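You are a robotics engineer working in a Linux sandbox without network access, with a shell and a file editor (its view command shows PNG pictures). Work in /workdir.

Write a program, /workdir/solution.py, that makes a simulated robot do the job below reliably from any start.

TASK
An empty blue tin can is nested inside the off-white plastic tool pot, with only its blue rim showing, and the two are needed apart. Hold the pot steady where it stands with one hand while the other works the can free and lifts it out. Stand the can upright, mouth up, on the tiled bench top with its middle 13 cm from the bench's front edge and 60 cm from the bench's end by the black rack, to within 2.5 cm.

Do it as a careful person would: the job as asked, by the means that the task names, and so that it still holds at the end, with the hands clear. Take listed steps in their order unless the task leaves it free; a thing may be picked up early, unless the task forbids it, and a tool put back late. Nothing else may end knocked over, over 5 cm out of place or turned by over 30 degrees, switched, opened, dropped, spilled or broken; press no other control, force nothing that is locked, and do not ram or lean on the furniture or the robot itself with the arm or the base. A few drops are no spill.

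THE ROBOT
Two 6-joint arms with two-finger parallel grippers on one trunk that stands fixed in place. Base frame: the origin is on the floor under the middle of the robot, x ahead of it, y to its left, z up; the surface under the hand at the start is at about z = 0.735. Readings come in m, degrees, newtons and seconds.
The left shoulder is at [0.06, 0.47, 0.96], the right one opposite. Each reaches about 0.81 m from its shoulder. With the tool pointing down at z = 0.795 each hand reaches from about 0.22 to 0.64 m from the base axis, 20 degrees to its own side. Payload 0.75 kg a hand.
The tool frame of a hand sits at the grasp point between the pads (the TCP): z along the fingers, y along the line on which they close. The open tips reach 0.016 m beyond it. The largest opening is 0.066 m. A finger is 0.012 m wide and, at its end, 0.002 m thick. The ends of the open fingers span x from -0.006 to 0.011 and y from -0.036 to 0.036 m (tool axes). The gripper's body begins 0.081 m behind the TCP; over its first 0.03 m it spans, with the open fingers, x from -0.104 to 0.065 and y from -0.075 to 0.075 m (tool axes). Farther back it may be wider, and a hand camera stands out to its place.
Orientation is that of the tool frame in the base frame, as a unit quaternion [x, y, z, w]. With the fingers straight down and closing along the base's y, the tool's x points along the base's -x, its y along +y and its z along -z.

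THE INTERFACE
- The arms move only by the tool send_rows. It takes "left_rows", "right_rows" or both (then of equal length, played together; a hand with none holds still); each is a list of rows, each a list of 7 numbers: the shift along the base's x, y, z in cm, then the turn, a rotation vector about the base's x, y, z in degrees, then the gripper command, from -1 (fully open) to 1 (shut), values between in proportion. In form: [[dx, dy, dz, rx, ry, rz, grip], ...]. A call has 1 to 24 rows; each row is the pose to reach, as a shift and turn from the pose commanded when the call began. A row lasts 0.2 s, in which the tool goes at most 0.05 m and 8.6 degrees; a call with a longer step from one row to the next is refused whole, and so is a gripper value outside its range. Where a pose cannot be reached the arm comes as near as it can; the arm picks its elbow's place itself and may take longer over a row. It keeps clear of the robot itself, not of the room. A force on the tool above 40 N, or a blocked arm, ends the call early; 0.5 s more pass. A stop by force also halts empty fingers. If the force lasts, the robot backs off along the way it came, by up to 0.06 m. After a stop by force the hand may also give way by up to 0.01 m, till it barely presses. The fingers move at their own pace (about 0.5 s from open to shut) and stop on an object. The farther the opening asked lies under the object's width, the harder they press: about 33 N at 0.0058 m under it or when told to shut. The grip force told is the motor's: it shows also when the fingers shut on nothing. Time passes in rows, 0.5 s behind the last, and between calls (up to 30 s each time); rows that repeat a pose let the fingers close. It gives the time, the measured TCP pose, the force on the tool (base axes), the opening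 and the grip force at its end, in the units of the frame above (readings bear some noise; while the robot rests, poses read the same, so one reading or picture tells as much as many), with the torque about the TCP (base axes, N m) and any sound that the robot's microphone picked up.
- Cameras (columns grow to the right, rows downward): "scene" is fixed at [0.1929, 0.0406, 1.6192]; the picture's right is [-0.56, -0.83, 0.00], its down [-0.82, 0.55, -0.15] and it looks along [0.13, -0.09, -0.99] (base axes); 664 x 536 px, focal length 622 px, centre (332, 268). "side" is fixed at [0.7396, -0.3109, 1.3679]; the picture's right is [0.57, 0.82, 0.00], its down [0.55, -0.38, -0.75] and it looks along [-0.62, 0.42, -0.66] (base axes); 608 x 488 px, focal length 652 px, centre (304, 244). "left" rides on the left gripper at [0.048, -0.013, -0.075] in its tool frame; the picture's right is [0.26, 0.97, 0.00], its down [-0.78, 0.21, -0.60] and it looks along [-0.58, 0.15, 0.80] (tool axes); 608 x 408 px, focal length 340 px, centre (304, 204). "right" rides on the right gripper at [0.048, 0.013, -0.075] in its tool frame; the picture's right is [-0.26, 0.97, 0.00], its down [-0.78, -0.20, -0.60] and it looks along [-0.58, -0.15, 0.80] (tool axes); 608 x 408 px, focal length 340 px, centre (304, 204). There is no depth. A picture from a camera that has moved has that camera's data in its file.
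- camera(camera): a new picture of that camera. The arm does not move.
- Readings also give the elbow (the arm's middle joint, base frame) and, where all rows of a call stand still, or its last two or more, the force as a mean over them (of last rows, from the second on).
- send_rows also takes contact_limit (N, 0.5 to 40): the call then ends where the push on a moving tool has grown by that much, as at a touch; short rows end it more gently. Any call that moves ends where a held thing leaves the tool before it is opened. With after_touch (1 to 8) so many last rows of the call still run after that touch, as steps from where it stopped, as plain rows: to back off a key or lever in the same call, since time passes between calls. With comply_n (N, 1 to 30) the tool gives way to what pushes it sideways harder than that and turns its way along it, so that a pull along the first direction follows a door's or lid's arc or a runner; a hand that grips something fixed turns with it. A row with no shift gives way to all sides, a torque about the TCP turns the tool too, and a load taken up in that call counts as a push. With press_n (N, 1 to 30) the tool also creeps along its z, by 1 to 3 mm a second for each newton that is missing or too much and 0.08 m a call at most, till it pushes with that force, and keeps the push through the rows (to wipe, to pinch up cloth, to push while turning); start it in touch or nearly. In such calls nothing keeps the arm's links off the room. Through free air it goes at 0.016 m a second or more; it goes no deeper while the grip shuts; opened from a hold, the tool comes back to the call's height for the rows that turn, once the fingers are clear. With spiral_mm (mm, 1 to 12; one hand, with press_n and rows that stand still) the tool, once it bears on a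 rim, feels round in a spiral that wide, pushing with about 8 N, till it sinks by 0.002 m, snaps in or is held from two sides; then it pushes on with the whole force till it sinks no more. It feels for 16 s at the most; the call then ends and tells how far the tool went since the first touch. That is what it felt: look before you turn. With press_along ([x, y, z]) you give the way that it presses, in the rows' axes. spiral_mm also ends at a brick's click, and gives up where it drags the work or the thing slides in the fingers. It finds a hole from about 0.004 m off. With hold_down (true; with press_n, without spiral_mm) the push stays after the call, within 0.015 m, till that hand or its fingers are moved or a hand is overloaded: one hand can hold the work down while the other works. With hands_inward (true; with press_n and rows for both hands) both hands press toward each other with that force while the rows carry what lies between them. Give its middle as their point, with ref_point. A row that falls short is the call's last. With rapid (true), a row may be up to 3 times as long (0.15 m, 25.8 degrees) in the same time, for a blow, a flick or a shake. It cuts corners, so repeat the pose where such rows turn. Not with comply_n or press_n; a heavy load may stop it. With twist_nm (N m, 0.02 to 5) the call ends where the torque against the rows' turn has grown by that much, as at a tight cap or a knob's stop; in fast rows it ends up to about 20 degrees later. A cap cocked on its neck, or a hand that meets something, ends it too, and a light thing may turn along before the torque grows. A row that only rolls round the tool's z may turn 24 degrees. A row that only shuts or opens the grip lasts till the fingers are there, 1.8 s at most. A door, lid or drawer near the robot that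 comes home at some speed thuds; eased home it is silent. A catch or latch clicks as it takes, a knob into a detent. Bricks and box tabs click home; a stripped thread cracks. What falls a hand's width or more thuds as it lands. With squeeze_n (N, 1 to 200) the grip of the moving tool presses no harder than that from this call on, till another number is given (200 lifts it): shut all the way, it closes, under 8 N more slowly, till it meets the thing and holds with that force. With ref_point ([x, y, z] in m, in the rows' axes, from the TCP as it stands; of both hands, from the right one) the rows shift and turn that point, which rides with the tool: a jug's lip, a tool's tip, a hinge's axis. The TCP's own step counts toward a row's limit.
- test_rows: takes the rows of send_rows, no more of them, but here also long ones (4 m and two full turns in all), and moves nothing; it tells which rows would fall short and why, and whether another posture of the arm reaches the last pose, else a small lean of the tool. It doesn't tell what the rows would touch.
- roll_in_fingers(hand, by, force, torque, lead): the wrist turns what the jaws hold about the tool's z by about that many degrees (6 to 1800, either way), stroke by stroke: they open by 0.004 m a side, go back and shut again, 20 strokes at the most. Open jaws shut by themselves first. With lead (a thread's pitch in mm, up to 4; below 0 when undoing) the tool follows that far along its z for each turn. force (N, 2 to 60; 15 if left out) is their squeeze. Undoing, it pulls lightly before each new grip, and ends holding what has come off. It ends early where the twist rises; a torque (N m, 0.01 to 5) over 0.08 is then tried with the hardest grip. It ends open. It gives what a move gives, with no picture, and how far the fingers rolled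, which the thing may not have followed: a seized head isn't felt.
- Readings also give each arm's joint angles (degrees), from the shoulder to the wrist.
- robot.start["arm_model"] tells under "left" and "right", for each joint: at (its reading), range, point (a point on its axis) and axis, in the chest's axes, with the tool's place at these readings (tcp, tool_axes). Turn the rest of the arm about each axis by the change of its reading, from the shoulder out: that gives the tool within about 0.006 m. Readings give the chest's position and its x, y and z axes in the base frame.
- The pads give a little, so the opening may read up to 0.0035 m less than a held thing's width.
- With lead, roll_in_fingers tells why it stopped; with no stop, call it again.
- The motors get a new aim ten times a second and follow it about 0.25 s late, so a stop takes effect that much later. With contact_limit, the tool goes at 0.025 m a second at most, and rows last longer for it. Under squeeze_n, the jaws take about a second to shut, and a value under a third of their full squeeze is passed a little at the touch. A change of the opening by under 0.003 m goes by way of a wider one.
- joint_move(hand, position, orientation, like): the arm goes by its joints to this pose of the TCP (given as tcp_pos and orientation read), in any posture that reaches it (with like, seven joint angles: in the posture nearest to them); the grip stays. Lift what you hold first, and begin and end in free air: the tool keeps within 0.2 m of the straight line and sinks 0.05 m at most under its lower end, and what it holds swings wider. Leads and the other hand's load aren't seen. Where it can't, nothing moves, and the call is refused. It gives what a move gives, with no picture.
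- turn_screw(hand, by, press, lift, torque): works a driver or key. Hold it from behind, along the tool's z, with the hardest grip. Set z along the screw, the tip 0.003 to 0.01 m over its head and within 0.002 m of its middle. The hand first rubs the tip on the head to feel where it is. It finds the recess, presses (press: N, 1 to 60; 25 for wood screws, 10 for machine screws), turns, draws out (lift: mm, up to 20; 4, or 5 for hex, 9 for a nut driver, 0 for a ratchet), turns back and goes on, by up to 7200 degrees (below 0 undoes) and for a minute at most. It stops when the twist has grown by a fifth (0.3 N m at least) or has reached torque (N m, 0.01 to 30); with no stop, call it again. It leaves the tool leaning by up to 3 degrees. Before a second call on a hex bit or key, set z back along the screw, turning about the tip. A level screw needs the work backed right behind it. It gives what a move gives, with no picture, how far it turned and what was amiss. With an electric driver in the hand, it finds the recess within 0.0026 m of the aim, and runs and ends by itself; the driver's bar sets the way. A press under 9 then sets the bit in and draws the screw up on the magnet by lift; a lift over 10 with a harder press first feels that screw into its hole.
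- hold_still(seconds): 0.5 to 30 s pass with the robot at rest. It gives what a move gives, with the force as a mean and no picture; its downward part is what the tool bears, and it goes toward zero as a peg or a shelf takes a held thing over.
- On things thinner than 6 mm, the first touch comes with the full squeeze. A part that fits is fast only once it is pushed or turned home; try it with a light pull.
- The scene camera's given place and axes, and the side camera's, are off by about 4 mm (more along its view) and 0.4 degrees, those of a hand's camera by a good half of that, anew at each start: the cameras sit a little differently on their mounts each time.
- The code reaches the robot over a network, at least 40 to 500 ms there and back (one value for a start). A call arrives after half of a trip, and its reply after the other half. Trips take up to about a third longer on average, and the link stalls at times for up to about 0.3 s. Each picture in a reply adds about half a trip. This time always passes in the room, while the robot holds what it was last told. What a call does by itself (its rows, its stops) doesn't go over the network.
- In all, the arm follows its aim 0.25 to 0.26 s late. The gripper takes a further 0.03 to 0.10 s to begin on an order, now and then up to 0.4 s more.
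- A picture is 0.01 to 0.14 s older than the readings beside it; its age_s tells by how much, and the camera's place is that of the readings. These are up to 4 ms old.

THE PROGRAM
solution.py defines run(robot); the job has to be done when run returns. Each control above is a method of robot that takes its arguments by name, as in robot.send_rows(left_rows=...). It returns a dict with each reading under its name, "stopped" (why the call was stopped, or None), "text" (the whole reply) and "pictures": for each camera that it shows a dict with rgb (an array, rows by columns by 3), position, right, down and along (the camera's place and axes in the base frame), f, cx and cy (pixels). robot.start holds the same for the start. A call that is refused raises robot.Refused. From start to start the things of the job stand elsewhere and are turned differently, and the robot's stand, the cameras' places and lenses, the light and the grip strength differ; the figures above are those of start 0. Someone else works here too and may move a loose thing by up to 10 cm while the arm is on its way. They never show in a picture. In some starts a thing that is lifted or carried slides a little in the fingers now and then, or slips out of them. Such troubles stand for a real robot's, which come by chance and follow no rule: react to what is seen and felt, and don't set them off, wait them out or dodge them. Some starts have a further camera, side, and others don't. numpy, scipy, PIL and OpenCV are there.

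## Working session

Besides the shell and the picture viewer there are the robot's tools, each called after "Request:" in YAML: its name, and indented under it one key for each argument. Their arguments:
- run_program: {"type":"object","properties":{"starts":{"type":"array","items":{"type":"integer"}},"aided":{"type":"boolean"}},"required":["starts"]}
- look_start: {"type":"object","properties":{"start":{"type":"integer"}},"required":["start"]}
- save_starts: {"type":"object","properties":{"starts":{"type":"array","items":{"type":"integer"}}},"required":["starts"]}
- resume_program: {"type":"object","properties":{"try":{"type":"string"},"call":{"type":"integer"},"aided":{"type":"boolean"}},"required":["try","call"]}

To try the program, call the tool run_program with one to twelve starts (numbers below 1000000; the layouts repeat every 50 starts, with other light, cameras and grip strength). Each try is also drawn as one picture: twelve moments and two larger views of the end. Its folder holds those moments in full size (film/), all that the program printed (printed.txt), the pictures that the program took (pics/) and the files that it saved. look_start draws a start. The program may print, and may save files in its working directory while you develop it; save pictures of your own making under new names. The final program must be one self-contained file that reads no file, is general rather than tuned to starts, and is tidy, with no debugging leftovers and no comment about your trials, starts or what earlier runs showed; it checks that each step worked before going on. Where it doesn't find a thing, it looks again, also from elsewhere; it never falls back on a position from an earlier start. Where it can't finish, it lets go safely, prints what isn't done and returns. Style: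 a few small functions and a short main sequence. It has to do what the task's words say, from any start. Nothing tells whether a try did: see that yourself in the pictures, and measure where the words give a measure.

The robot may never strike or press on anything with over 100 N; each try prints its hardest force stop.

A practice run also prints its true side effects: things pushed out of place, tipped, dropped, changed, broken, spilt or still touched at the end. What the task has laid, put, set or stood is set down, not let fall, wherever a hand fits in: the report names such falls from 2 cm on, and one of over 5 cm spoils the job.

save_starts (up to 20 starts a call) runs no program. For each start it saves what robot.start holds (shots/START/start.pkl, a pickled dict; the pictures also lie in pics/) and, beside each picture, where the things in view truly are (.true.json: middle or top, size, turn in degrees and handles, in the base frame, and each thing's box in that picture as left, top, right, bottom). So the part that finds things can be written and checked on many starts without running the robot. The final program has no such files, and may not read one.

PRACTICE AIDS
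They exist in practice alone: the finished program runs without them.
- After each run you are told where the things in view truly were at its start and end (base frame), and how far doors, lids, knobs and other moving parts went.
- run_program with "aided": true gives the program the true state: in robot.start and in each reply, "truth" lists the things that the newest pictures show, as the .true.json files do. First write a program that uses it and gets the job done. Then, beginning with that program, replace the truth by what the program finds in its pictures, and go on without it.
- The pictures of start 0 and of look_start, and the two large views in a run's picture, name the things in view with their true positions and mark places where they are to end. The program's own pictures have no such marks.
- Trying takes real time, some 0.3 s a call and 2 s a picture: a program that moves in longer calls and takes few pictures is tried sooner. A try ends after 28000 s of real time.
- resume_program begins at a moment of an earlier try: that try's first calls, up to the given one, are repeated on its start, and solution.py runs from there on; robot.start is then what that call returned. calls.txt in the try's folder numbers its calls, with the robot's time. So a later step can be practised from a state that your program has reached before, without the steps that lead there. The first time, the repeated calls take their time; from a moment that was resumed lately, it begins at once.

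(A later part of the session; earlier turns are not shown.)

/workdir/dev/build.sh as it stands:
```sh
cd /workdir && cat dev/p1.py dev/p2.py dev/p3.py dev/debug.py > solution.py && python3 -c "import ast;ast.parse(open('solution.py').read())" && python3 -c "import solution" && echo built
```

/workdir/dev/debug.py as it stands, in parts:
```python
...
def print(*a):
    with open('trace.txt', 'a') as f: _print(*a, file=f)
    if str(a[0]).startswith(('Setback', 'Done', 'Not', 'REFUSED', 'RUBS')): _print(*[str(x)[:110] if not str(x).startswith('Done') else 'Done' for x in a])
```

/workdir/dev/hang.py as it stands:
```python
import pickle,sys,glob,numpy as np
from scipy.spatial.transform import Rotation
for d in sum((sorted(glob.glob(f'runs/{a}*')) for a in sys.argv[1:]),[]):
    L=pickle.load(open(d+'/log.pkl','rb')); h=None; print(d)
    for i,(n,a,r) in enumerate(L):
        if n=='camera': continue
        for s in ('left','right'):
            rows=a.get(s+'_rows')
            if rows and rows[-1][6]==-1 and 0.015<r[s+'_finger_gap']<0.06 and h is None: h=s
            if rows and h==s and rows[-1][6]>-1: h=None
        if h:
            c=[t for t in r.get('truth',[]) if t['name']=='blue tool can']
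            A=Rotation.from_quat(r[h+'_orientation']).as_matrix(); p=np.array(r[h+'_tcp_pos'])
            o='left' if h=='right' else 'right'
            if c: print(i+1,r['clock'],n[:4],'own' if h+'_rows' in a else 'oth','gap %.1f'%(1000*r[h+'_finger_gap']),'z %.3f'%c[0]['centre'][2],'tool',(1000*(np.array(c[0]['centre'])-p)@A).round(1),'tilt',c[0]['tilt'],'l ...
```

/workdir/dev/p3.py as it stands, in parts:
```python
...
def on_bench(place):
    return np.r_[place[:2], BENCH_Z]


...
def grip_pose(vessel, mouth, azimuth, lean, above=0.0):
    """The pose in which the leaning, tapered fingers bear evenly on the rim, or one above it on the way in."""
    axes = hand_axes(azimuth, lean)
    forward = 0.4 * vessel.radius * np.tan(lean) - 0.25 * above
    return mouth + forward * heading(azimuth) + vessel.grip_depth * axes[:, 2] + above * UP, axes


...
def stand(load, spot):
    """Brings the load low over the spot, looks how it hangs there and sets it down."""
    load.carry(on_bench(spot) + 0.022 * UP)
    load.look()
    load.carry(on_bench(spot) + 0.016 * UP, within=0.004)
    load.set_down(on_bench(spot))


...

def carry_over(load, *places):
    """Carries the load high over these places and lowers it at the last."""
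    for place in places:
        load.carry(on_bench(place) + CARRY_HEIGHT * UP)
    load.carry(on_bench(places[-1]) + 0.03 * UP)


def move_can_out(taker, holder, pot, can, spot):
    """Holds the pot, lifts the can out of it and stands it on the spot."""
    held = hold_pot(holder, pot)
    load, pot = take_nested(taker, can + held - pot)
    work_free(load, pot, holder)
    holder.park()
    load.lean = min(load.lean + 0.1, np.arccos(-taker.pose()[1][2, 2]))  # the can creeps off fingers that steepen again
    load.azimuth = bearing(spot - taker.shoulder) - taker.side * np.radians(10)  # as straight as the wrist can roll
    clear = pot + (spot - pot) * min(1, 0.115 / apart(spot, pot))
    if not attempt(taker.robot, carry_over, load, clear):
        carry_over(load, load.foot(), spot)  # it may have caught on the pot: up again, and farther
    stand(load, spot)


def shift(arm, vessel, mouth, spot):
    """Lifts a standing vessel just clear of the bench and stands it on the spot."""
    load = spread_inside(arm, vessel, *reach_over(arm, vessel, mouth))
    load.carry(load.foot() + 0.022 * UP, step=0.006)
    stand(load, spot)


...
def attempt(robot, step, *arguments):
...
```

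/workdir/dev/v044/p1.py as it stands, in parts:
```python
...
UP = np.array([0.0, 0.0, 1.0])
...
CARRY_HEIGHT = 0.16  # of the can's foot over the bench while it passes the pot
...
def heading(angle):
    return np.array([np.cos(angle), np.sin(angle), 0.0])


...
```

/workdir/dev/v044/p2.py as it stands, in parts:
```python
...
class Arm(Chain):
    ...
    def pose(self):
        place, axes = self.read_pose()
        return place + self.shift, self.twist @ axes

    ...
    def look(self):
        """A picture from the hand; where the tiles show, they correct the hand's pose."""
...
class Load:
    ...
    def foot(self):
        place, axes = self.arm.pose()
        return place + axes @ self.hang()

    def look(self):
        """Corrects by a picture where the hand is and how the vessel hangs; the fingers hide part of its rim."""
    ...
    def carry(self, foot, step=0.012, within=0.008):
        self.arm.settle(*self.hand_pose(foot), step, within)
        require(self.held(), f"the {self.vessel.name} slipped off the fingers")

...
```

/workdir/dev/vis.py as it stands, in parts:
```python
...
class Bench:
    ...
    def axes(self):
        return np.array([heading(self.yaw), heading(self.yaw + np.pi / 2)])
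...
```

```bash
cd /workdir; cat > dev/gapt.py <<'E'
import pickle,sys,glob,numpy as np
from scipy.spatial.transform import Rotation
lay=[int(x) for x in sys.argv[1].split(',')]
for d in sorted(glob.glob('runs/*')):
    if int(d.split('start')[1])%50 not in lay or not (int(sys.argv[2])<=int(d[5:8])<=int(sys.argv[3])): continue
    try: L=pickle.load(open(d+'/log.pkl','rb'))
    except Exception: continue
    h=None; seq=[]
    for n,a,r in L:
        if n=='camera': continue
        for s in ('left','right'):
            rows=a.get(s+'_rows')
            if rows and rows[-1][6]==-1 and 0.015<r[s+'_finger_gap']<0.06 and h is None: h=s; seq.append([])
            if rows and h==s and rows[-1][6]>-1: h=None
        if h: seq[-1].append((r['clock'],r[h+'_finger_gap']*1000,np.degrees(np.arccos(-Rotation.from_quat(r[h+'_orientation']).as_matrix()[2,2])),r[h+'_tcp_pos'][2],r[h+'_joint angles'][3]))
    for s in seq:
        s=np.array(s)
        if s[:,3].max()<0.95: continue
        out=[];g=-1
        for t,gg,l,z,e in s:
            if abs(gg-g)>0.45: out.append('%d:%.1f'%(t-s[0,0],gg)); g=gg
        print(d[5:],'lean %.0f max %.0f elbow %.0f/%.0f end %ds'%(s[0,2],s[:,2].max(),s[0,4],s[:,4].min(),s[-1,0]-s[0,0]),' '.join(out))
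E
python3 dev/gapt.py 35 19 46; python3 dev/gapt.py 29,3,44,7,8,28 26 45
```

```text
026_start335 lean 31 max 42 elbow 35/35 end 41s 0:34.1 3:36.9 5:40.0
034_start335 lean 30 max 43 elbow 33/33 end 43s 0:31.5 3:32.8 5:35.1 12:35.6 31:36.1 43:36.7
035_start335 lean 30 max 41 elbow 43/43 end 72s 0:43.7 5:44.2 40:45.2 57:45.8
036_start335 lean 30 max 42 elbow 34/34 end 42s 0:33.0 3:35.1 5:39.5
038_start335 lean 31 max 42 elbow 36/36 end 46s 0:33.0 3:34.8 5:39.8 25:41.6 31:42.1 46:42.6
041_start335 lean 30 max 41 elbow 34/34 end 45s 0:33.3 3:35.1 5:56.2
042_start135 lean 30 max 35 elbow 33/32 end 56s 0:30.8 3:36.0 4:39.2
042_start335 lean 31 max 36 elbow 35/35 end 48s 0:32.8 3:38.5 19:39.0
042_start35 lean 31 max 35 elbow 35/35 end 61s 0:33.5 3:39.5
042_start435 lean 32 max 38 elbow 31/31 end 44s 0:30.0 3:33.6 8:34.2 16:35.2 29:36.2 32:37.2
042_start485 lean 30 max 34 elbow 32/32 end 49s 0:32.6 3:36.2 5:39.1 49:39.6
043_start135 lean 36 max 45 elbow 44/44 end 43s 0:33.2 3:39.2 8:40.0 41:40.8
043_start335 lean 36 max 44 elbow 43/43 end 44s 0:33.3 3:39.3 27:39.8 40:40.3
043_start35 lean 34 max 44 elbow 39/39 end 47s 0:34.0 3:39.3 30:39.8 45:40.3
043_start385 lean 36 max 44 elbow 43/43 end 49s 0:35.1 3:39.2 29:39.7 38:40.2
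043_start435 lean 36 max 46 elbow 42/42 end 44s 0:33.2 3:39.2 21:39.8
043_start485 lean 35 max 45 elbow 42/42 end 46s 0:34.2 3:39.3 33:39.8
044_start135 lean 33 max 44 elbow 39/39 end 44s 0:31.0 3:39.2 7:40.0 35:58.4 36:66.0
044_start335 lean 34 max 44 elbow 39/39 end 43s 0:34.8 3:39.3
044_start35 lean 34 max 44 elbow 39/39 end 49s 0:34.0 3:39.3 40:39.8
044_start385 lean 34 max 44 elbow 40/40 end 33s 0:33.5 3:40.0 30:40.5 33:65.9
044_start435 lean 34 max 44 elbow 38/38 end 41s 0:34.0 3:39.2 34:39.8
045_start135 lean 36 max 45 elbow 44/44 end 43s 0:32.6 3:39.2 39:39.8
045_start335 lean 36 max 44 elbow 43/43 end 42s 0:35.4 3:39.0 21:39.5
045_start35 lean 34 max 45 elbow 40/40 end 35s 0:33.5 4:39.0 16:39.5 19:40.0 35:65.5
045_start385 lean 36 max 44 elbow 44/44 end 45s 0:34.8 3:39.2 36:39.7
045_start435 lean 36 max 44 elbow 43/43 end 43s 0:34.2 4:39.2 35:39.8
045_start485 lean 35 max 45 elbow 41/41 end 44s 0:35.7 3:38.9 26:39.4
046_start135 lean 36 max 44 elbow 45/45 end 12s 0:32.8 3:39.2
046_start185 lean 35 max 46 elbow 41/41 end 28s 0:35.9 4:39.4 11:40.0 21:65.6
046_start235 lean 36 max 45 elbow 43/43 end 47s 0:34.7 4:39.1 28:39.7 47:66.0
046_start285 lean 36 max 44 elbow 41/41 end 11s 0:35.4 3:39.0
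046_start335 lean 36 max 45 elbow 42/42 end 62s 0:33.8 3:39.3 41:39.8 52:40.3 62:66.0
046_start35 lean 34 max 44 elbow 39/39 end 57s 0:32.8 3:33.3 5:39.0 16:39.5 34:40.0 57:66.0
046_start385 lean 36 max 44 elbow 44/44 end 12s 0:35.1 3:39.2
046_start435 lean 37 max 45 elbow 43/43 end 53s 0:34.8 4:39.2 29:39.8 51:66.0
046_start485 lean 36 max 45 elbow 43/43 end 65s 0:35.0 4:39.1 38:39.8 65:65.8
046_start535 lean 36 max 45 elbow 43/43 end 73s 0:34.7 3:38.9 41:39.6 70:66.0
046_start585 lean 35 max 44 elbow 41/41 end 11s 0:34.6 3:39.1
046_start85 lean 35 max 45 elbow 42/42 end 77s 0:34.7 4:38.8 39:39.5 72:40.3 74:65.8
026_start129 lean 34 max 43 elbow 47/47 end 43s 0:30.4 3:39.8
026_start344 lean 35 max 43 elbow 51/51 end 45s 0:36.2 3:39.6 23:40.1
028_start379 lean 33 max 44 elbow 44/44 end 40s 0:36.9 3:39.6
034_start303 lean 32 max 37 elbow 53/53 end 43s 0:37.7 3:39.5
034_start328 lean 35 max 40 elbow 56/55 end 45s 0:28.8 3:39.2 38:40.0
034_start379 lean 32 max 44 elbow 40/40 end 40s 0:35.9 3:37.9 26:38.4
035_start328 lean 35 max 43 elbow 56/55 end 75s 0:44.6 3:47.2 41:48.2 73:49.0
035_start379 lean 34 max 44 elbow 47/47 end 72s 0:55.3 41:55.9
036_start303 lean 32 max 39 elbow 48/48 end 45s 0:33.0 3:40.0 43:40.5
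036_start328 lean 31 max 39 elbow 53/53 end 45s 0:27.4 3:28.1 7:29.2 11:29.9 13:30.6 27:31.3
036_start379 lean 33 max 43 elbow 44/44 end 40s 0:35.2 3:39.8
037_start303 lean 32 max 39 elbow 48/48 end 45s 0:32.5 3:39.8
037_start494 lean 35 max 41 elbow 53/53 end 44s 0:37.2 3:39.8
038_start328 lean 29 max 38 elbow 50/50 end 42s 0:29.2 3:29.9 5:31.3 31:32.0
038_start379 lean 34 max 44 elbow 44/44 end 41s 0:33.2 3:39.9
041_start303 lean 32 max 40 elbow 48/48 end 45s 0:35.0 3:39.5 27:40.0
041_start494 lean 34 max 41 elbow 53/53 end 43s 0:32.5 3:36.6 19:37.2 40:37.8
042_start29 lean 34 max 39 elbow 46/46 end 46s 0:31.4 3:39.9
042_start303 lean 29 max 36 elbow 50/50 end 43s 0:28.0 3:29.3 10:30.0 12:30.5 15:31.5 16:32.0 35:32.5
042_start328 lean 31 max 38 elbow 53/52 end 44s 0:29.9 3:31.0 10:32.4 31:33.1
042_start379 lean 34 max 39 elbow 44/44 end 42s 0:36.4 3:39.8
042_start479 lean 34 max 40 elbow 44/44 end 44s 0:36.7 3:39.8
042_start494 lean 36 max 42 elbow 54/54 end 44s 0:36.2 3:40.0 42:40.5
043_start29 lean 39 max 45 elbow 52/52 end 49s 0:25.7 3:40.3 45:40.9
043_start344 lean 31 max 41 elbow 50/50 end 44s 0:27.6 3:28.1 12:28.6 27:29.3 39:29.8
043_start379 lean 38 max 44 elbow 50/50 end 44s 0:29.9 3:39.8
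043_start479 lean 39 max 46 elbow 51/51 end 42s 0:38.4 3:40.0 38:40.5
043_start494 lean 33 max 41 elbow 54/54 end 45s 0:35.8 3:39.6
044_start29 lean 37 max 45 elbow 48/48 end 48s 0:29.4 3:39.6
044_start303 lean 31 max 39 elbow 49/49 end 45s 0:28.5 3:40.0
044_start344 lean 34 max 42 elbow 51/51 end 45s 0:32.4 3:33.6 11:34.1 24:34.6 38:35.3
044_start379 lean 36 max 45 elbow 48/48 end 43s 0:33.0 3:39.8
045_start29 lean 39 max 45 elbow 51/51 end 45s 0:27.4 3:39.9
045_start303 lean 27 max 38 elbow 49/49 end 44s 0:27.8 3:28.5 5:30.7 13:31.2 31:31.8
045_start344 lean 35 max 42 elbow 54/54 end 46s 0:27.6 3:37.9 5:38.9 36:39.4
045_start379 lean 38 max 45 elbow 50/50 end 42s 0:33.8 3:40.1
```

```bash
cd /workdir; python3 dev/gapt.py $(seq -s, 0 49) 35 35; tail -qn3 runs/035_*/printed.txt | cut -c1-150; python3 dev/hang.py 035_start335 035_start379 | cut -c1-130 | awk 'NR%2'
```

```text
035_start213 lean 34 max 35 elbow 89/56 end 74s 0:46.4 41:47.6 64:49.1
035_start301 lean 35 max 39 elbow 88/59 end 70s 0:47.3 10:47.8 41:48.5 54:49.0 65:50.5
035_start318 lean 31 max 39 elbow 54/54 end 66s 0:47.1 13:47.7 44:48.5 59:50.0 66:65.9
035_start328 lean 35 max 43 elbow 56/55 end 75s 0:44.6 3:47.2 41:48.2 73:49.0
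035_start335 lean 30 max 41 elbow 43/43 end 72s 0:43.7 5:44.2 40:45.2 57:45.8
035_start341 lean 31 max 35 elbow 62/54 end 72s 0:42.2 41:42.9 57:43.7
035_start369 lean 31 max 35 elbow 92/55 end 73s 0:44.4 3:45.0 7:45.6 10:46.9 41:47.5 69:48.0
035_start379 lean 34 max 44 elbow 47/47 end 72s 0:55.3 41:55.9
depth -0.008 gap 0.0464
Done
depth -0.008 gap 0.0418
depth -0.011 gap 0.0473
Done
Setback: the can is not to be seen standing
Setback: the can is not to be seen standing
Not done: the can has not been stood at its place outside the pot.
depth -0.008 gap 0.0439
depth -0.008 gap 0.0446
Done
depth -0.008 gap 0.04
depth -0.011 gap 0.0437
Done
depth -0.008 gap 0.0422
Done
depth -0.011 gap 0.0403
depth -0.013999999999999999 gap 0.0444
Done
Setback: the fingers have no good hold of the can
depth -0.008 gap 0.0553
Done
runs/035_start335
87 161.4 send own gap 42.9 z 0.794 tool [-27.9   3.4  46. ] tilt 0 lean 30.0 roll -0.4 holder z 0.8681
90 167.2 send own gap 48.9 z 0.831 tool [-22.8   1.4  52.8] tilt 10 lean 35.3 roll 0.4 holder z 0.8682
123 234.0 send own gap 40.0 z 0.794 tool [-28.4   2.4  43.1] tilt 0 lean 30.1 roll -0.3 holder z 0.8683
132 251.8 send own gap 43.9 z 0.802 tool [-26.6   1.1  46.8] tilt 4 lean 34.3 roll -0.0 holder z 0.8684
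134 255.9 send own gap 44.2 z 0.867 tool [-27.6   1.3  46.7] tilt 6 lean 37.0 roll -0.4 holder z 0.8684
136 289.6 hold oth gap 45.2 z 0.953 tool [-28.4   1.1  45.8] tilt 9 lean 41.3 roll -0.9 holder z 0.8682
138 294.2 send oth gap 45.5 z 0.954 tool [-28.4   0.9  45.8] tilt 9 lean 41.4 roll -1.0 holder z 0.9588
140 299.2 join oth gap 45.5 z 0.955 tool [-28.4   1.   46. ] tilt 10 lean 41.4 roll -1.0 holder z 1.0921
142 306.0 send own gap 45.8 z 0.816 tool [-28.9   3.6  47.8] tilt 3 lean 29.5 roll 0.3 holder z 1.0919
145 311.6 send own gap 46.0 z 0.808 tool [-28.4   4.   47.7] tilt 3 lean 30.1 roll 1.0 holder z 1.0923
147 314.5 send own gap 46.0 z 0.800 tool [-28.2   4.2  47.7] tilt 3 lean 30.2 roll 1.0 holder z 1.0924
149 317.6 send own gap 46.0 z 0.792 tool [-27.6   3.8  48.6] tilt 3 lean 30.1 roll 1.0 holder z 1.0926
151 320.9 send own gap 46.0 z 0.791 tool [-28.7   4.3  48.4] tilt 2 lean 31.1 roll 0.8 holder z 1.0926
92 165.4 send own gap 55.3 z 0.795 tool [-37.9  -3.6  60.7] tilt 1 lean 34.3 roll 0.6 holder z 0.8678
95 171.1 send own gap 55.4 z 0.836 tool [-38.5  -4.3  62.2] tilt 4 lean 37.8 roll -0.3 holder z 0.8679
97 176.1 send own gap 55.4 z 0.940 tool [-38.9  -3.9  62.8] tilt 8 lean 42.9 roll 1.0 holder z 0.8679
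99 208.7 send oth gap 55.9 z 0.954 tool [-40.4  -2.8  61.8] tilt 8 lean 43.9 roll 1.6 holder z 0.8799
101 212.4 send oth gap 55.9 z 0.955 tool [-40.2  -3.3  61.5] tilt 8 lean 44.1 roll 1.6 holder z 0.9562
103 218.8 send own gap 55.9 z 0.951 tool [-39.9   0.4  60.7] tilt 2 lean 38.0 roll 0.2 holder z 1.0932
105 225.0 send own gap 55.9 z 0.811 tool [-39.3  -0.2  59.8] tilt 2 lean 34.4 roll -1.8 holder z 1.0932
108 229.7 send own gap 55.9 z 0.805 tool [-38.8  -1.1  60.3] tilt 2 lean 34.9 roll -2.2 holder z 1.0934
110 232.8 send own gap 55.9 z 0.799 tool [-39.3  -1.2  60. ] tilt 2 lean 35.3 roll -2.1 holder z 1.0936
112 236.1 send own gap 55.9 z 0.791 tool [-39.8  -1.6  60.3] tilt 2 lean 35.4 roll -1.9 holder z 1.0937
```

```bash
cd /workdir; python3 - <<'E'
p=open('dev/p3.py').read()
p=p.replace("""    load.lean = min(load.lean + 0.1, np.arccos(-taker.pose()[1][2, 2]))  # the can creeps off fingers that steepen again
""","")
p=p.replace('''    """Brings the load low over the spot, looks how it hangs there and sets it down."""
    load.carry(on_bench(spot) + 0.022 * UP)
    load.look()''','''    """Looks how the load hangs low over the spot and sets it down there."""
    load.look()''')
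p=p.replace('''def carry_over(load, *places):
    """Carries the load high over these places and lowers it at the last."""
    for place in places:
        load.carry(on_bench(place) + CARRY_HEIGHT * UP)
    load.carry(on_bench(places[-1]) + 0.03 * UP)
''','''def carry_over(load, places, spot):
    """Carries the load high over these places and then down to just over the spot."""
    for place in places:
        load.carry(on_bench(place) + CARRY_HEIGHT * UP)
    load.carry(on_bench(spot) + 0.028 * UP)
''')
p=p.replace('''    if not attempt(taker.robot, carry_over, load, clear):
        carry_over(load, load.foot(), spot)  # it may have caught on the pot: up again, and farther
''','''    if not attempt(taker.robot, carry_over, load, [clear], spot):
        carry_over(load, [load.foot(), spot], spot)  # it may have caught on the pot: up again, and farther
''')
p=p.replace('''    load.carry(load.foot() + 0.022 * UP, step=0.006)
    stand(load, spot)''','''    load.carry(load.foot() + 0.022 * UP, step=0.006)
    load.carry(on_bench(spot) + 0.022 * UP)
    stand(load, spot)''')
open('dev/p3.py','w').write(p)
E
diff dev/p3.py dev/v044/p3.py; sh dev/build.sh
```

```text
82c82
<     axes = hand_axes(azimuth, np.radians(69))
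---
>     axes = hand_axes(azimuth, np.radians(65))
103c103
<     for lean in np.radians(np.arange(23, 38)):
---
>     for lean in np.radians(np.arange(23, 36)):
135c135,136
<     """Looks how the load hangs low over the spot and sets it down there."""
---
>     """Brings the load low over the spot, looks how it hangs there and sets it down."""
>     load.carry(on_bench(spot) + 0.022 * UP)
167,168c168,169
< def carry_over(load, places, spot):
<     """Carries the load high over these places and then down to just over the spot."""
---
> def carry_over(load, *places):
>     """Carries the load high over these places and lowers it at the last."""
171c172
<     load.carry(on_bench(spot) + 0.028 * UP)
---
>     load.carry(on_bench(places[-1]) + 0.03 * UP)
182,183c183,184
<     if not attempt(taker.robot, carry_over, load, [clear], spot):
<         carry_over(load, [load.foot(), spot], spot)  # it may have caught on the pot: up again, and farther
---
>     if not attempt(taker.robot, carry_over, load, clear):
>         carry_over(load, load.foot(), spot)  # it may have caught on the pot: up again, and farther
191d191
<     load.carry(on_bench(spot) + 0.022 * UP)
built
```

Request:
run_program:
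  starts: [35,135,185,235,385,435,29,494,303,338,328,325]
  aided: true

```text
start 35: the program ran to its end; ended at 142 s after 68 calls; force stops 0; side effects: none; picture: runs/047_start35/film.png
truly, at the start (base frame, m): white tool pot middle [0.557, 0.02, 0.798], turned -45.0 degrees; blue tool can middle [0.561, 0.016, 0.794], turned -45.0 degrees; tiled bench top top [0.849, -0.354, 0.735], turned -45.0 degrees; green carrier bag middle [0.616, 0.244, 0.762]; brown scrap board middle [0.615, 0.276, 0.746], turned -70.0 degrees; yellow scrap board middle [0.686, 0.231, 0.758], turned -13.0 degrees; key scrap board middle [0.686, 0.198, 0.746], turned -35.0 degrees
truly, at the end (base frame, m): white tool pot middle [0.561, 0.027, 0.798], turned -39.0 degrees; blue tool can middle [0.391, 0.106, 0.79], turned -47.0 degrees
RUBS 0.017288608374321668
Done

start 135: the program ran to its end; ended at 136 s after 76 calls; force stops 0; side effects: none; picture: runs/047_start135/film.png
truly, at the start (base frame, m): white tool pot middle [0.557, 0.02, 0.798], turned -45.0 degrees; blue tool can middle [0.561, 0.016, 0.794], turned -45.0 degrees; tiled bench top top [0.849, -0.354, 0.735], turned -45.0 degrees; green carrier bag middle [0.616, 0.244, 0.762]; brown scrap board middle [0.615, 0.276, 0.746], turned -70.0 degrees; yellow scrap board middle [0.686, 0.231, 0.758], turned -13.0 degrees; key scrap board middle [0.686, 0.198, 0.746], turned -35.0 degrees
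truly, at the end (base frame, m): white tool pot middle [0.562, 0.027, 0.798], turned -40.0 degrees; blue tool can middle [0.391, 0.105, 0.79], turned -44.0 degrees; tiled bench top top [0.849, -0.354, 0.735], turned -45.0 degrees; white woven sack middle [0.656, 0.635, 0.846], turned -45.0 degrees
truly, parts that move: long nose pliers handle turns from 0 (shut) to 32 (open) degrees: 0 at the start, 0 to 0 on the way, 0 at the end; cooker power key slides from 0 (shut) to 2 (open) mm: -0 at the start, -0 to -0 on the way, -0 at the end; cooker more key slides from 0 (shut) to 1 (open) mm: -0 at the start, -0 to -0 on the way, -0 at the end; cooker fry key slides from 0 (shut) to 1 (open) mm: -0 at the start, -0 to -0 on the way, -0 at the end; cooker timer key slides from 0 (shut) to 1 (open) mm: -0 at the start, -0 to -0 on the way, -0 at the end
Done

start 185: the program ran to its end; ended at 146 s after 73 calls; force stops 0; side effects: none; picture: runs/047_start185/film.png
truly, at the start (base frame, m): white tool pot middle [0.557, 0.02, 0.798], turned -45.0 degrees; blue tool can middle [0.561, 0.016, 0.794], turned -45.0 degrees; tiled bench top top [0.849, -0.354, 0.735], turned -45.0 degrees; green carrier bag middle [0.616, 0.244, 0.762]; brown scrap board middle [0.615, 0.276, 0.746], turned -70.0 degrees; yellow scrap board middle [0.686, 0.231, 0.758], turned -13.0 degrees; key scrap board middle [0.686, 0.198, 0.746], turned -35.0 degrees; stored circuit board middle [0.745, 0.401, 0.755], turned -48.0 degrees; stored circuit board middle [0.783, 0.43, 0.818], turned -42.0 degrees
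truly, at the end (base frame, m): white tool pot middle [0.561, 0.027, 0.798], turned -42.0 degrees; blue tool can middle [0.392, 0.108, 0.79], turned -45.0 degrees; white woven sack middle [0.656, 0.635, 0.846], turned -45.0 degrees
Done

start 235: the program ran to its end; ended at 126 s after 69 calls; force stops 0; side effects: none; picture: runs/047_start235/film.png
truly, at the start (base frame, m): white tool pot middle [0.557, 0.02, 0.798], turned -45.0 degrees; blue tool can middle [0.561, 0.016, 0.794], turned -45.0 degrees; tiled bench top top [0.849, -0.354, 0.735], turned -45.0 degrees; green carrier bag middle [0.616, 0.244, 0.762]
truly, at the end (base frame, m): white tool pot middle [0.561, 0.022, 0.798], turned -44.0 degrees; blue tool can middle [0.39, 0.107, 0.79], turned -45.0 degrees; tiled bench top top [0.849, -0.354, 0.735], turned -45.0 degrees; white woven sack middle [0.656, 0.635, 0.846], turned -45.0 degrees
truly, parts that move: long nose pliers handle turns from 0 (shut) to 32 (open) degrees: 0 at the start, 0 to 0 on the way, 0 at the end; cooker power key slides from 0 (shut) to 2 (open) mm: -0 at the start, -0 to -0 on the way, -0 at the end
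Done

start 385: the program ran to its end; ended at 154 s after 73 calls; force stops 0; side effects: none; picture: runs/047_start385/film.png
truly, at the start (base frame, m): white tool pot middle [0.557, 0.02, 0.798], turned -45.0 degrees; blue tool can middle [0.561, 0.016, 0.794], turned -45.0 degrees; tiled bench top top [0.849, -0.354, 0.735], turned -45.0 degrees; green carrier bag middle [0.616, 0.244, 0.762]; brown scrap board middle [0.615, 0.276, 0.746], turned -70.0 degrees; yellow scrap board middle [0.686, 0.231, 0.758], turned -13.0 degrees; key scrap board middle [0.686, 0.198, 0.746], turned -35.0 degrees; cooker less key middle [0.763, 0.397, 0.895], slid to -0.0 (shut 0.0, open 0.001); cooker more key middle [0.78, 0.379, 0.895], slid to -0.0 (shut 0.0, open 0.001); cooker rice key middle [0.797, 0.362, 0.895], slid to -0.0 (shut 0.0, open 0.001); cooker timer key middle [0.782, 0.401, 0.895], slid to -0.0 (shut 0.0, open 0.001); cooker soup key middle [0.799, 0.384, 0.895], slid to -0.0 (shut 0.0, open 0.001); stored circuit board middle [0.745, 0.401, 0.755], turned -48.0 degrees
truly, at the end (base frame, m): white tool pot middle [0.561, 0.023, 0.798], turned -43.0 degrees; blue tool can middle [0.393, 0.103, 0.79], turned -46.0 degrees; white woven sack middle [0.656, 0.635, 0.846], turned -45.0 degrees
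truly, parts that move: cooker less key slides from 0 (shut) to 1 (open) mm: -0 at the start, -0 to -0 on the way, -0 at the end; cooker more key slides from 0 (shut) to 1 (open) mm: -0 at the start, -0 to -0 on the way, -0 at the end; cooker rice key slides from 0 (shut) to 1 (open) mm: -0 at the start, -0 to -0 on the way, -0 at the end; cooker timer key slides from 0 (shut) to 1 (open) mm: -0 at the start, -0 to -0 on the way, -0 at the end; cooker soup key slides from 0 (shut) to 1 (open) mm: -0 at the start, -0 to -0 on the way, -0 at the end
Done

start 435: the program ran to its end; ended at 228 s after 119 calls; force stops 0; side effects: none; picture: runs/047_start435/film.png
truly, at the start (base frame, m): white tool pot middle [0.557, 0.02, 0.798], turned -45.0 degrees; blue tool can middle [0.561, 0.016, 0.794], turned -45.0 degrees; tiled bench top top [0.849, -0.354, 0.735], turned -45.0 degrees; green carrier bag middle [0.616, 0.244, 0.762]; brown scrap board middle [0.615, 0.276, 0.746], turned -70.0 degrees
truly, at the end (base frame, m): white tool pot middle [0.563, 0.021, 0.798], turned -45.0 degrees; blue tool can middle [0.391, 0.108, 0.79], turned -47.0 degrees; white woven sack middle [0.656, 0.635, 0.846], turned -45.0 degrees
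truly, parts that move: long nose pliers handle turns from 0 (shut) to 32 (open) degrees: 0 at the start, 0 to 0 on the way, 0 at the end
Setback: the holding fingers slid off the pot
Done

start 29: the program ran to its end; ended at 130 s after 66 calls; force stops 0; side effects: none; picture: runs/047_start29/film.png
truly, at the start (base frame, m): white tool pot middle [0.57, -0.038, 0.798], turned -45.0 degrees; blue tool can middle [0.573, -0.041, 0.794], turned -45.0 degrees; tiled bench top top [0.884, -0.389, 0.735], turned -45.0 degrees; green carrier bag middle [0.651, 0.209, 0.762]; brown scrap board middle [0.651, 0.241, 0.746], turned -70.0 degrees
truly, at the end (base frame, m): white tool pot middle [0.575, -0.039, 0.798], turned -42.0 degrees; blue tool can middle [0.425, 0.072, 0.79], turned -34.0 degrees
Done

start 494: the program ran to its end; ended at 231 s after 130 calls; force stops 0; side effects: none; picture: runs/047_start494/film.png
truly, at the start (base frame, m): white tool pot middle [0.649, -0.168, 0.798], turned -45.0 degrees; blue tool can middle [0.653, -0.172, 0.794], turned -45.0 degrees; tiled bench top top [0.849, -0.354, 0.735], turned -45.0 degrees; green carrier bag middle [0.616, 0.244, 0.762]; brown scrap board middle [0.615, 0.276, 0.746], turned -70.0 degrees; key scrap board middle [0.686, 0.198, 0.746], turned -35.0 degrees; yellow scrap board middle [0.686, 0.231, 0.758], turned -13.0 degrees
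truly, at the end (base frame, m): white tool pot middle [0.653, -0.169, 0.798], turned -48.0 degrees; blue tool can middle [0.388, 0.101, 0.79], turned -21.0 degrees; tiled bench top top [0.849, -0.354, 0.735], turned -45.0 degrees
truly, parts that move: power strip switch turns from -12 (shut) to 12 (open) degrees: 12 at the start, 12 to 12 on the way, 12 at the end
Done

start 303: the program ran to its end; ended at 258 s after 141 calls; force stops 1, the hardest at 40 N; side effects: none; picture: runs/047_start303/film.png
truly, at the start (base frame, m): white tool pot middle [0.613, -0.132, 0.798], turned -45.0 degrees; blue tool can middle [0.617, -0.136, 0.794], turned -45.0 degrees; tiled bench top top [0.849, -0.353, 0.735], turned -45.0 degrees; green carrier bag middle [0.616, 0.244, 0.762]; brown scrap board middle [0.615, 0.276, 0.746], turned -70.0 degrees; key scrap board middle [0.686, 0.198, 0.746], turned -35.0 degrees; yellow scrap board middle [0.686, 0.231, 0.758], turned -13.0 degrees
truly, at the end (base frame, m): white tool pot middle [0.617, -0.137, 0.798], turned -41.0 degrees; blue tool can middle [0.392, 0.098, 0.79], turned -34.0 degrees; tiled bench top top [0.849, -0.353, 0.735], turned -45.0 degrees; white woven sack middle [0.656, 0.635, 0.846], turned -45.0 degrees
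REFUSED jump
Setback: the pot slipped off the fingers
Done

start 338: the program ran to its end; ended at 140 s after 72 calls; force stops 0; side effects: none; picture: runs/047_start338/film.png
truly, at the start (base frame, m): white tool pot middle [0.483, -0.002, 0.798], turned -45.0 degrees; blue tool can middle [0.486, -0.006, 0.794], turned -45.0 degrees; tiled bench top top [0.884, -0.389, 0.735], turned -45.0 degrees
truly, at the end (base frame, m): white tool pot middle [0.485, -0.003, 0.798], turned -45.0 degrees; blue tool can middle [0.426, 0.082, 0.79], turned -44.0 degrees
Done

start 328: the program ran to its end; ended at 133 s after 74 calls; force stops 0; side effects: none; picture: runs/047_start328/film.png
truly, at the start (base frame, m): white tool pot middle [0.602, -0.121, 0.798], turned -45.0 degrees; blue tool can middle [0.605, -0.124, 0.794], turned -45.0 degrees; tiled bench top top [0.813, -0.318, 0.735], turned -45.0 degrees; green carrier bag middle [0.581, 0.279, 0.762]; brown scrap board middle [0.58, 0.311, 0.746], turned -70.0 degrees; key scrap board middle [0.651, 0.233, 0.746], turned -35.0 degrees; yellow scrap board middle [0.651, 0.266, 0.758], turned -13.0 degrees
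truly, at the end (base frame, m): white tool pot middle [0.603, -0.122, 0.798], turned -45.0 degrees; blue tool can middle [0.358, 0.138, 0.79], turned -26.0 degrees; white woven sack middle [0.621, 0.67, 0.846], turned -45.0 degrees
truly, parts that move: long nose pliers handle turns from 0 (shut) to 32 (open) degrees: 0 at the start, 0 to 0 on the way, 0 at the end; red clip jaw turns from 0 (shut) to 28 (open) degrees: -0 at the start, -0 to -0 on the way, -0 at the end
Done

start 325: the program ran to its end; ended at 158 s after 72 calls; force stops 0; side effects: none; picture: runs/047_start325/film.png
truly, at the start (base frame, m): white tool pot middle [0.433, -0.023, 0.798], turned -45.0 degrees; blue tool can middle [0.437, -0.027, 0.794], turned -45.0 degrees; tiled bench top top [0.813, -0.389, 0.735], turned -45.0 degrees; green carrier bag middle [0.581, 0.209, 0.762]; brown scrap board middle [0.58, 0.24, 0.746], turned -70.0 degrees; yellow scrap board middle [0.651, 0.195, 0.758], turned -13.0 degrees; key scrap board middle [0.651, 0.163, 0.746], turned -35.0 degrees; stored circuit board middle [0.709, 0.366, 0.755], turned -48.0 degrees
truly, at the end (base frame, m): white tool pot middle [0.435, -0.028, 0.798], turned -42.0 degrees; blue tool can middle [0.354, 0.069, 0.79], turned -39.0 degrees; white woven sack middle [0.621, 0.6, 0.846], turned -45.0 degrees
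Done
```

```bash
cd /workdir; grep -B22 -A8 'Setback' runs/047_start435/trace.txt | grep -v mouth | cut -c1-215; echo; grep -B14 -A6 'Setback' runs/047_start303/trace.txt | grep -v mouth | cut -c1-215; grep -h drift runs/045*/trace.txt runs/047*/trace.txt | awk '{printf "%s ",$2}'; echo; grep -h drift runs/041*/trace.txt runs/043*/trace.txt runs/044*/trace.txt | awk '{printf "%s ",$2}'
```

```text
PRESS -2.0
 38 t66 L jump [0.5573 0.0292 0.9697] err [-1.   3.7  9.4] q [ 37.   43.7   0.   45.8  17.3  57.3 149.5] lean 37
 39 t66 L look True q 0.99 27328 twist [-1.9 -0.4  1.3] shift [ 4.9 -0.5  8.3]
 39 t66 L find can [0.5678 0.014  0.8454] score 0.90 moved [1.6 1.6 0.1]
 40 t70 L move [0.5663 0.0168 0.9068] err [ 0.   1.  -3.4] [ 0.3 -0.1  0. ] F [-13.7  11.8   2.1] gap 0.066 | pot [0.557, 0.02, 0.798] y-45.0 t0; can [0.561, 0.017, 0.794] y-45.0 t0;
 41 t70 L look True q 1.00 21847 twist [-1.5 -0.3  1.4] shift [ 5.6 -3.   8.6]
 41 t70 L find can [0.5676 0.0129 0.8475] score 0.97 moved [-0.2 -1.1  2.1]
 42 t70 L look True q 1.00 21749 twist [-1.7  0.1  1.5] shift [ 6.7 -2.8  9.1]
 42 t70 L find pot [0.565  0.0167 0.8609] score 0.89 moved [-2.6  3.8  0.9]
 43 t75 L set_gap 0.005 at [0.5686 0.0147 0.904 ] F [-14.5  11.4   0.8] gap 0.0056 | pot [0.557, 0.02, 0.798] y-45.0 t0; can [0.561, 0.017, 0.794] y-45.0 t0;
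 44 t77 L move [0.5701 0.0076 0.8729] err [ 1.2 -0.9  0.5] [ 0.  -0.4 -0.1] F [-7.8  7.9  3.8] gap 0.0056 | pot [0.557, 0.02, 0.798] y-45.0 t0; can [0.561, 0.017, 0.794] y-45.0 t0;
 45 t79 L move [0.5737 0.0008 0.8419] err [ 1.1 -0.   0.1] [-0.1  0.3  0.3] F [-23.   19.7   4.8] gap 0.0054 | pot [0.557, 0.02, 0.798] y-45.0 t0; can [0.562, 0.015, 0.794] y-47.0 t0;
 46 t86 L set_gap 0.066 at [0.5772 0.     0.8521] F [11.8 -8.   7.3] gap 0.0344 | pot [0.563, 0.014, 0.798] y-50.0 t0; can [0.566, 0.008, 0.794] y-50.0 t0;
 47 t86 L look True q 1.00 18022 twist [-1.9  0.2  1.2] shift [ 6.4 -2.1  6.8]
     held [ 2.7 -8.1  1.6]
     drift 2.5
 48 t89 L move [0.5708 0.0187 0.8674] err [ -5.3  -3.8 -11.1] [ 0.5  1.3 -0.3] F [ 22.9 -22.9  -4.4] gap 0.0392 | pot [0.561, 0.019, 0.8] y-48.0 t4; can [0.557, 0.018, 0.798] y-51.0 t2;
     drift 6.1
Setback: the holding fingers slid off the pot
 49 t90 L move [0.564  0.0137 0.8564] err [1.2 2.3 0. ] [-0.3  0.4  0.8] F [ 25.4 -19.8  -3.2] gap 0.0392 | pot [0.56, 0.019, 0.8] y-48.0 t4; can [0.557, 0.019, 0.798] y-50.0 t1;
 50 t92 L move [0.564  0.0137 0.8524] err [2.9 0.5 4.6] [-0.3 -0.4  0.2] F [-11.9  10.4   4.4] gap 0.0392 | pot [0.561, 0.018, 0.799] y-48.0 t3; can [0.56, 0.018, 0.798] y-50.0 t2;
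 51 t94 L move [0.564  0.0137 0.8484] err [ 3.2 -0.1  7.7] [-0.9 -0.5  0.5] F [11.4 -6.2 13.7] gap 0.0394 | pot [0.561, 0.018, 0.799] y-48.0 t2; can [0.56, 0.016, 0.797] y-50.0 t3;
 52 t96 L move [0.564  0.0137 0.8444] err [ 3.5 -0.2 11.8] [-1.  -0.7  0.8] F [ 5.9 -4.7 11. ] gap 0.0394 | pot [0.561, 0.018, 0.799] y-48.0 t2; can [0.56, 0.016, 0.797] y-50.0 t3;
 53 t99 L move [0.564  0.0137 0.8404] err [ 3.5 -0.2 15.8] [-1.  -0.7  0.8] F [-8.7  5.5 12.2] gap 0.0394 | pot [0.561, 0.018, 0.799] y-48.0 t2; can [0.56, 0.016, 0.797] y-50.0 t3;
 54 t102 L move [0.564  0.0137 0.8364] err [ 4.7 -1.5 19.9] [-1.8 -1.   1.1] F [10.4 -5.6 17.5] gap 0.0396 | pot [0.562, 0.018, 0.798] y-48.0 t1; can [0.562, 0.014, 0.798] y-50.0 t4;
 55 t103 L set_gap 0.01 at [0.5652 0.0101 0.8518] F [-0.5  0.6 14.6] gap 0.009 | pot [0.562, 0.018, 0.798] y-48.0 t1; can [0.563, 0.011, 0.795] y-50.0 t1;
 56 t105 L move [0.5652 0.0101 0.8638] err [-0.2 -0.7  0.3] [-0.3 -0.2 -0.3] F [ 4.4 -4.8 -6.7] gap 0.009 | pot [0.562, 0.017, 0.798] y-48.0 t0; can [0.563, 0.011, 0.794] y-50.0 t0;

 98 t183 R find pot [ 0.6053 -0.1103  0.8594] score 0.98 moved [-1.1 -1.6 -0.6]
 99 t186 R move [ 0.6079 -0.1068  0.9234] err [-1.8  1.5  0.2] [-0.1  0.4  0.1] F [-25.3 -14.9  -1.2] gap 0.066 | pot [0.599, -0.103, 0.798] y-46.0 t0; can [0.392, 0.098, 0.79] y-34.0 t0;
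100 t186 R look True q 0.99 34151 twist [-1.6 -3.1  1.8] shift [ 3.8 -4.4 -0.3]
100 t186 R find pot [ 0.6061 -0.1099  0.8605] score 0.98 moved [0.8 0.4 1.1]
101 t189 R set_gap 0.005 at [ 0.6074 -0.1039  0.9244] F [-18.5 -11.7  -0.8] gap 0.0045 | pot [0.599, -0.103, 0.798] y-46.0 t0; can [0.392, 0.098, 0.79] y-34.0 t0;
102 t191 R move [ 0.614  -0.0992  0.8885] err [ 0.9 -1.8 -0.9] [-0.3  0.1 -0.4] F [-25.1 -14.7   1.1] gap 0.0045 | pot [0.599, -0.103, 0.798] y-46.0 t0; can [0.392, 0.098, 0.79] y-34.0 t0;
103 t194 R move [ 0.6209 -0.0899  0.8425] err [ 0.5 -1.6  0.1] [ 0.  -0.1 -0.6] F [-23.8 -14.1   3.2] gap 0.0045 | pot [0.6, -0.103, 0.798] y-46.0 t0; can [0.392, 0.098, 0.79] y-34.0 t0;
104 t199 R set_gap 0.066 at [ 0.6253 -0.0883  0.8543] F [-3.  -2.9  9.1] gap 0.0545 | pot [0.61, -0.091, 0.798] y-44.0 t0; can [0.392, 0.098, 0.79] y-34.0 t0;
105 t199 R look True q 0.99 24149 twist [-1.6 -3.   1.9] shift [ 3.6 -4.6 -0.6]
     held [ 7.3 10.4 -0. ]
106 t203 R move [ 0.6205 -0.0943  0.8761] err [ 0.3  1.1 -2.3] [-0.1  0.  -0.3] F [29.8 16.9 -3.8] gap 0.066 | pot [0.615, -0.085, 0.798] y-41.0 t0; can [0.392, 0.098, 0.79] y-34.0 t0;
Setback: the pot slipped off the fingers
107 t204 R set_gap 0.01 at [ 0.6215 -0.094   0.8744] F [29.4 16.5 -4.1] gap 0.009 | pot [0.615, -0.085, 0.798] y-41.0 t0; can [0.392, 0.098, 0.79] y-34.0 t0;
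108 t205 R move [ 0.6215 -0.094   0.8864] err [-0.2 -0.1 -1.2] [-0.2 -0.2  0.4] F [-2.7 -1.1 -9.3] gap 0.009 | pot [0.615, -0.085, 0.798] y-41.0 t0; can [0.392, 0.098, 0.79] y-34.0 t0;
109 t208 R move [ 0.5981 -0.1252  0.98  ] err [-0.2  0.   3.9] [ 0.5  0.1 -0. ] F [24.6 12.2  0. ] gap 0.009 | pot [0.615, -0.085, 0.798] y-41.0 t0; can [0.392, 0.098, 0.79] y-34.0 t0;
110 t209 R set_gap 0.066 at [ 0.597  -0.1266  0.9823] F [24.5 13.   1.3] gap 0.066 | pot [0.615, -0.085, 0.798] y-41.0 t0; can [0.392, 0.098, 0.79] y-34.0 t0;
111 t211 R jump [ 0.3399 -0.47    1.0901] err [3.1 1.9 3.2] q [  0.4 -14.6   0.   99.3   0.   94.6  90.3] lean 0
2.3 3.9 2.4 2.4 1.7 2.3 2.4 2.4 1.2 1.2 1.3 1.3 2.3 5.2 3.3 3.3 0.2 0.4 0.8 0.9 0.5 1.6 1.7 1.7 2.1 4.1 1.9 1.9 1.5 1.7 1.7 1.6 2.5 1.7 3.3 3.6 4.1 3.1 3.5 3.5 1.8 5.3 1.6 1.6 0.4 0.5 0.5 0.6 1.8 1.8 1.9 2.0 1.6 5.7 2.2 2.2 1.9 1.7 1.9 2.1 1.3 1.2 1.2 1.2 1.6 1.7 1.6 1.5 1.7 2.2 2.2 2.3 0.4 0.5 0.5 0.5 0.3 0.4 0.5 0.5 1.9 2.1 1.8 1.8 1.7 2.7 1.7 1.7 2.5 6.1 3.6 2.4 2.6 2.4 0.9 0.9 1.0 1.0 
0.5 0.4 0.4 0.4 3.0 3.1 3.1 3.1 1.3 1.4 1.5 1.5 1.4 3.5 0.7 0.6 0.8 0.9 0.9 0.9 0.1 0.1 0.1 0.1 0.3 0.3 0.2 0.2 1.0 1.0 1.0 1.1 0.5 0.4 0.4 0.4 1.5 1.5 1.5 1.8 0.8 0.8 0.8 0.9 0.6 0.7 0.5 0.5 1.9 4.5 3.2 3.2 0.5 1.8 1.9 1.9 2.3 3.7 1.3 1.4 1.0 1.0 0.9 0.9 3.7 2.4 4.1 4.3 1.9 1.9 2.0 2.0 2.1 2.2 2.2 2.3 3.1 4.6 2.1 2.1 4.6 3.3 5.3 5.3 2.2 1.8 1.9 1.8 1.9 5.5 3.4 3.2 0.6 0.6 0.6 0.7 2.2 1.8 1.9 2.1 1.3 1.4 1.4 1.3 0.7 1.8 1.5 1.5 3.3 5.1 5.8 5.7 1.7 1.7 1.7 1.7 2.9 3.6 3.0 3.1 2.2 2.4 2.3 2.3 2.1 5.5 3.4 3.3 2.6 4.5 2.4 2.5 0.6 0.6 0.6 0.6 1.6 1.7 1.7 1.8 0.2 0.2 0.2 0.2 
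```

```bash
cd /workdir; cat > dev/push.py <<'E'
import pickle,sys,glob,numpy as np
from scipy.spatial.transform import Rotation
rows=[]
for d in sum((sorted(glob.glob(f'runs/{a}*')) for a in sys.argv[1:]),[]):
    try: L=pickle.load(open(d+'/log.pkl','rb'))
    except Exception: continue
    M=[x for x in L if x[0]!='camera' and 'truth' in x[2]]
    for i in range(1,len(M)-3):
        n,a,r=M[i]
        for s in ('left','right'):
            if a.get(s+'_rows') and a[s+'_rows'][-1][6]==-1 and M[i-1][2][s+'_finger_gap']<0.008 and 0.015<r[s+'_finger_gap']<0.06:
                A=Rotation.from_quat(r[s+'_orientation']).as_matrix(); h=A[:,2]*[1,1,0]; h/=np.linalg.norm(h)
                T=lambda r,nm:np.array([t['centre'] for t in r['truth'] if t['name']==nm][0])
                try:
                    c0,c1,p0,p1=T(M[i-1][2],'blue tool can'),T(r,'blue tool can'),T(M[i-1][2],'white tool pot'),T(r,'white tool pot')
                except IndexError: continue
                dh=np.array(r[s+'_tcp_pos'])-M[i-1][2][s+'_tcp_pos']; tcp=np.array(r[s+'_tcp_pos'])
                ispot=np.linalg.norm((p0-tcp)[:2])<np.linalg.norm((c0-tcp)[:2])-0.03
                o='left' if s=='right' else 'right'
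                kind='pot' if ispot else ('held' if r[o+'_finger_gap']<0.01 else 'nest' if np.linalg.norm((c0-p0)[:2])<0.03 else 'free')
                v=(p1-p0) if ispot else (c1-c0)
                rows.append((kind,np.degrees(np.arccos(-A[2,2])),d[5:],s[0],1000*v@h,1000*(p1-p0)@h,1000*dh@h,1000*dh[2],1000*r[s+'_finger_gap'],1000*M[i+1][2][s+'_finger_gap'],1000*M[i+3][2][s+'_finger_gap']))
if '-v' in sys.argv:
    for r in sorted(rows): print(r[0],'%.0f'%r[1],r[2],r[3],'vessel %.0f pot %.0f hand fwd %.1f up %.1f gap %.1f %.1f %.1f'%r[4:])
else:
    for k in ('held','nest','free','pot'):
        for lo,hi in ((0,25),(25,29),(29,33),(33,45)):
            R=np.array([r[4:] for r in rows if r[0]==k and lo<=r[1]<hi])
            if len(R): print(k,lo,hi,len(R),'vessel,pot,fwd,up,gaps',R.mean(0).round(1),'sd',R.std(0).round(1))
E
python3 dev/push.py 036 037 038 040 041 043 044 045 046 047; python3 dev/push.py 036 037 038 040 041 043 044 045 046 047 -v | grep -E '^(pot|held 3)' | awk '{print $1,$2,$3,$4,$6,$8,$11,$13,$15,$16,$17}' | column -c 200
```

```text
held 0 25 28 vessel,pot,fwd,up,gaps [ 1.1 -0.2  1.   0.9 28.5 31.2 31.6] sd [1.2 0.6 1.  1.1 3.1 2.1 2. ]
held 25 29 15 vessel,pot,fwd,up,gaps [ 1.3 -0.2  1.3  1.3 29.3 30.7 31.1] sd [1.4 0.4 0.8 1.3 3.2 2.5 2.4]
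held 29 33 13 vessel,pot,fwd,up,gaps [ 3.3  1.6  0.9  3.1 31.5 35.5 38.1] sd [2.1 2.1 0.8 3.2 2.6 4.5 6.9]
held 33 45 50 vessel,pot,fwd,up,gaps [ 6.2  4.   1.2  6.9 33.6 38.7 39.3] sd [1.4 2.5 0.8 3.5 2.3 1.7 0.9]
nest 0 25 10 vessel,pot,fwd,up,gaps [ 0.5  0.   1.8  1.1 28.7 29.7 30.1] sd [1.7 0.  0.8 1.  2.5 1.8 1.7]
nest 25 29 9 vessel,pot,fwd,up,gaps [ 2.5  0.2  1.5  0.7 28.4 31.1 31.5] sd [1.9 0.3 0.5 0.8 4.3 2.2 2. ]
nest 29 33 6 vessel,pot,fwd,up,gaps [ 6.2  0.3  2.6  2.6 32.5 36.4 36.6] sd [0.3 0.5 0.5 0.9 0.5 1.7 1.6]
nest 33 45 8 vessel,pot,fwd,up,gaps [ 7.9  2.2  2.8  5.2 33.6 37.1 37.3] sd [1.6 1.7 0.9 2.7 1.3 2.8 2.7]
free 0 25 2 vessel,pot,fwd,up,gaps [-0.5  0.   2.   4.4 27.3 30.  30.3] sd [0.5 0.  1.2 1.3 2.3 0.3 0.1]
pot 0 25 13 vessel,pot,fwd,up,gaps [ 0.9  0.9  2.1  1.9 41.5 53.2 54.1] sd [1.5 1.5 0.8 1.6 3.3 6.9 7.1]
pot 25 29 6 vessel,pot,fwd,up,gaps [ 0.6  0.6  1.4  0.9 39.8 48.2 50.1] sd [ 0.8  0.8  0.5  0.6  4.8  9.1 10.1]
pot 29 33 2 vessel,pot,fwd,up,gaps [ 4.6  4.6  1.3  0.9 35.  45.2 47.4] sd [ 0.4  0.4  0.6  0.   0.5 10.2 12.4]
pot 33 45 10 vessel,pot,fwd,up,gaps [ 5.8  5.8  2.2  3.3 38.4 43.1 38.4] sd [ 4.3  4.3  1.3  3.4  7.4 11.3 13.3]bash: column: command not found
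```

```bash
cd /workdir; mkdir -p dev/v047 && cp dev/p1.py dev/p2.py dev/p3.py dev/v047/; python3 - <<'E'
p=open('dev/p3.py').read()
p=p.replace('''    return mouth + forward * heading(azimuth) + vessel.grip_depth * axes[:, 2] + above * UP, axes
''','''    depth = vessel.grip_depth - 0.04 * max(0.0, lean - 0.5)  # fingers that lean far ride out of a deep grip
    return mouth + forward * heading(azimuth) + depth * axes[:, 2] + above * UP, axes
''')
open('dev/p3.py','w').write(p)
E
sh dev/build.sh; python3 dev/gapt.py 35,29,44,3,28 47 47
```

```text
built
047_start135 lean 36 max 44 elbow 44/44 end 40s 0:32.4 3:39.2 27:39.8
047_start185 lean 35 max 44 elbow 42/42 end 43s 0:36.3 3:38.9 14:39.4
047_start235 lean 35 max 44 elbow 42/42 end 41s 0:35.0 3:39.1 30:39.7
047_start29 lean 39 max 45 elbow 52/52 end 44s 0:36.0 3:39.9 25:40.6
047_start303 lean 29 max 39 elbow 45/45 end 49s 0:30.5 3:39.8
047_start328 lean 30 max 40 elbow 52/52 end 40s 0:29.5 3:31.3 7:32.0 23:32.8
047_start35 lean 35 max 45 elbow 41/41 end 43s 0:33.5 3:39.3 31:39.8
047_start385 lean 36 max 45 elbow 44/44 end 45s 0:34.3 3:39.2 29:39.7 36:40.2
047_start435 lean 35 max 46 elbow 37/37 end 42s 0:34.0 3:39.2 38:39.8
047_start494 lean 33 max 41 elbow 54/54 end 38s 0:30.3 5:30.9 22:31.5 37:32.3
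```

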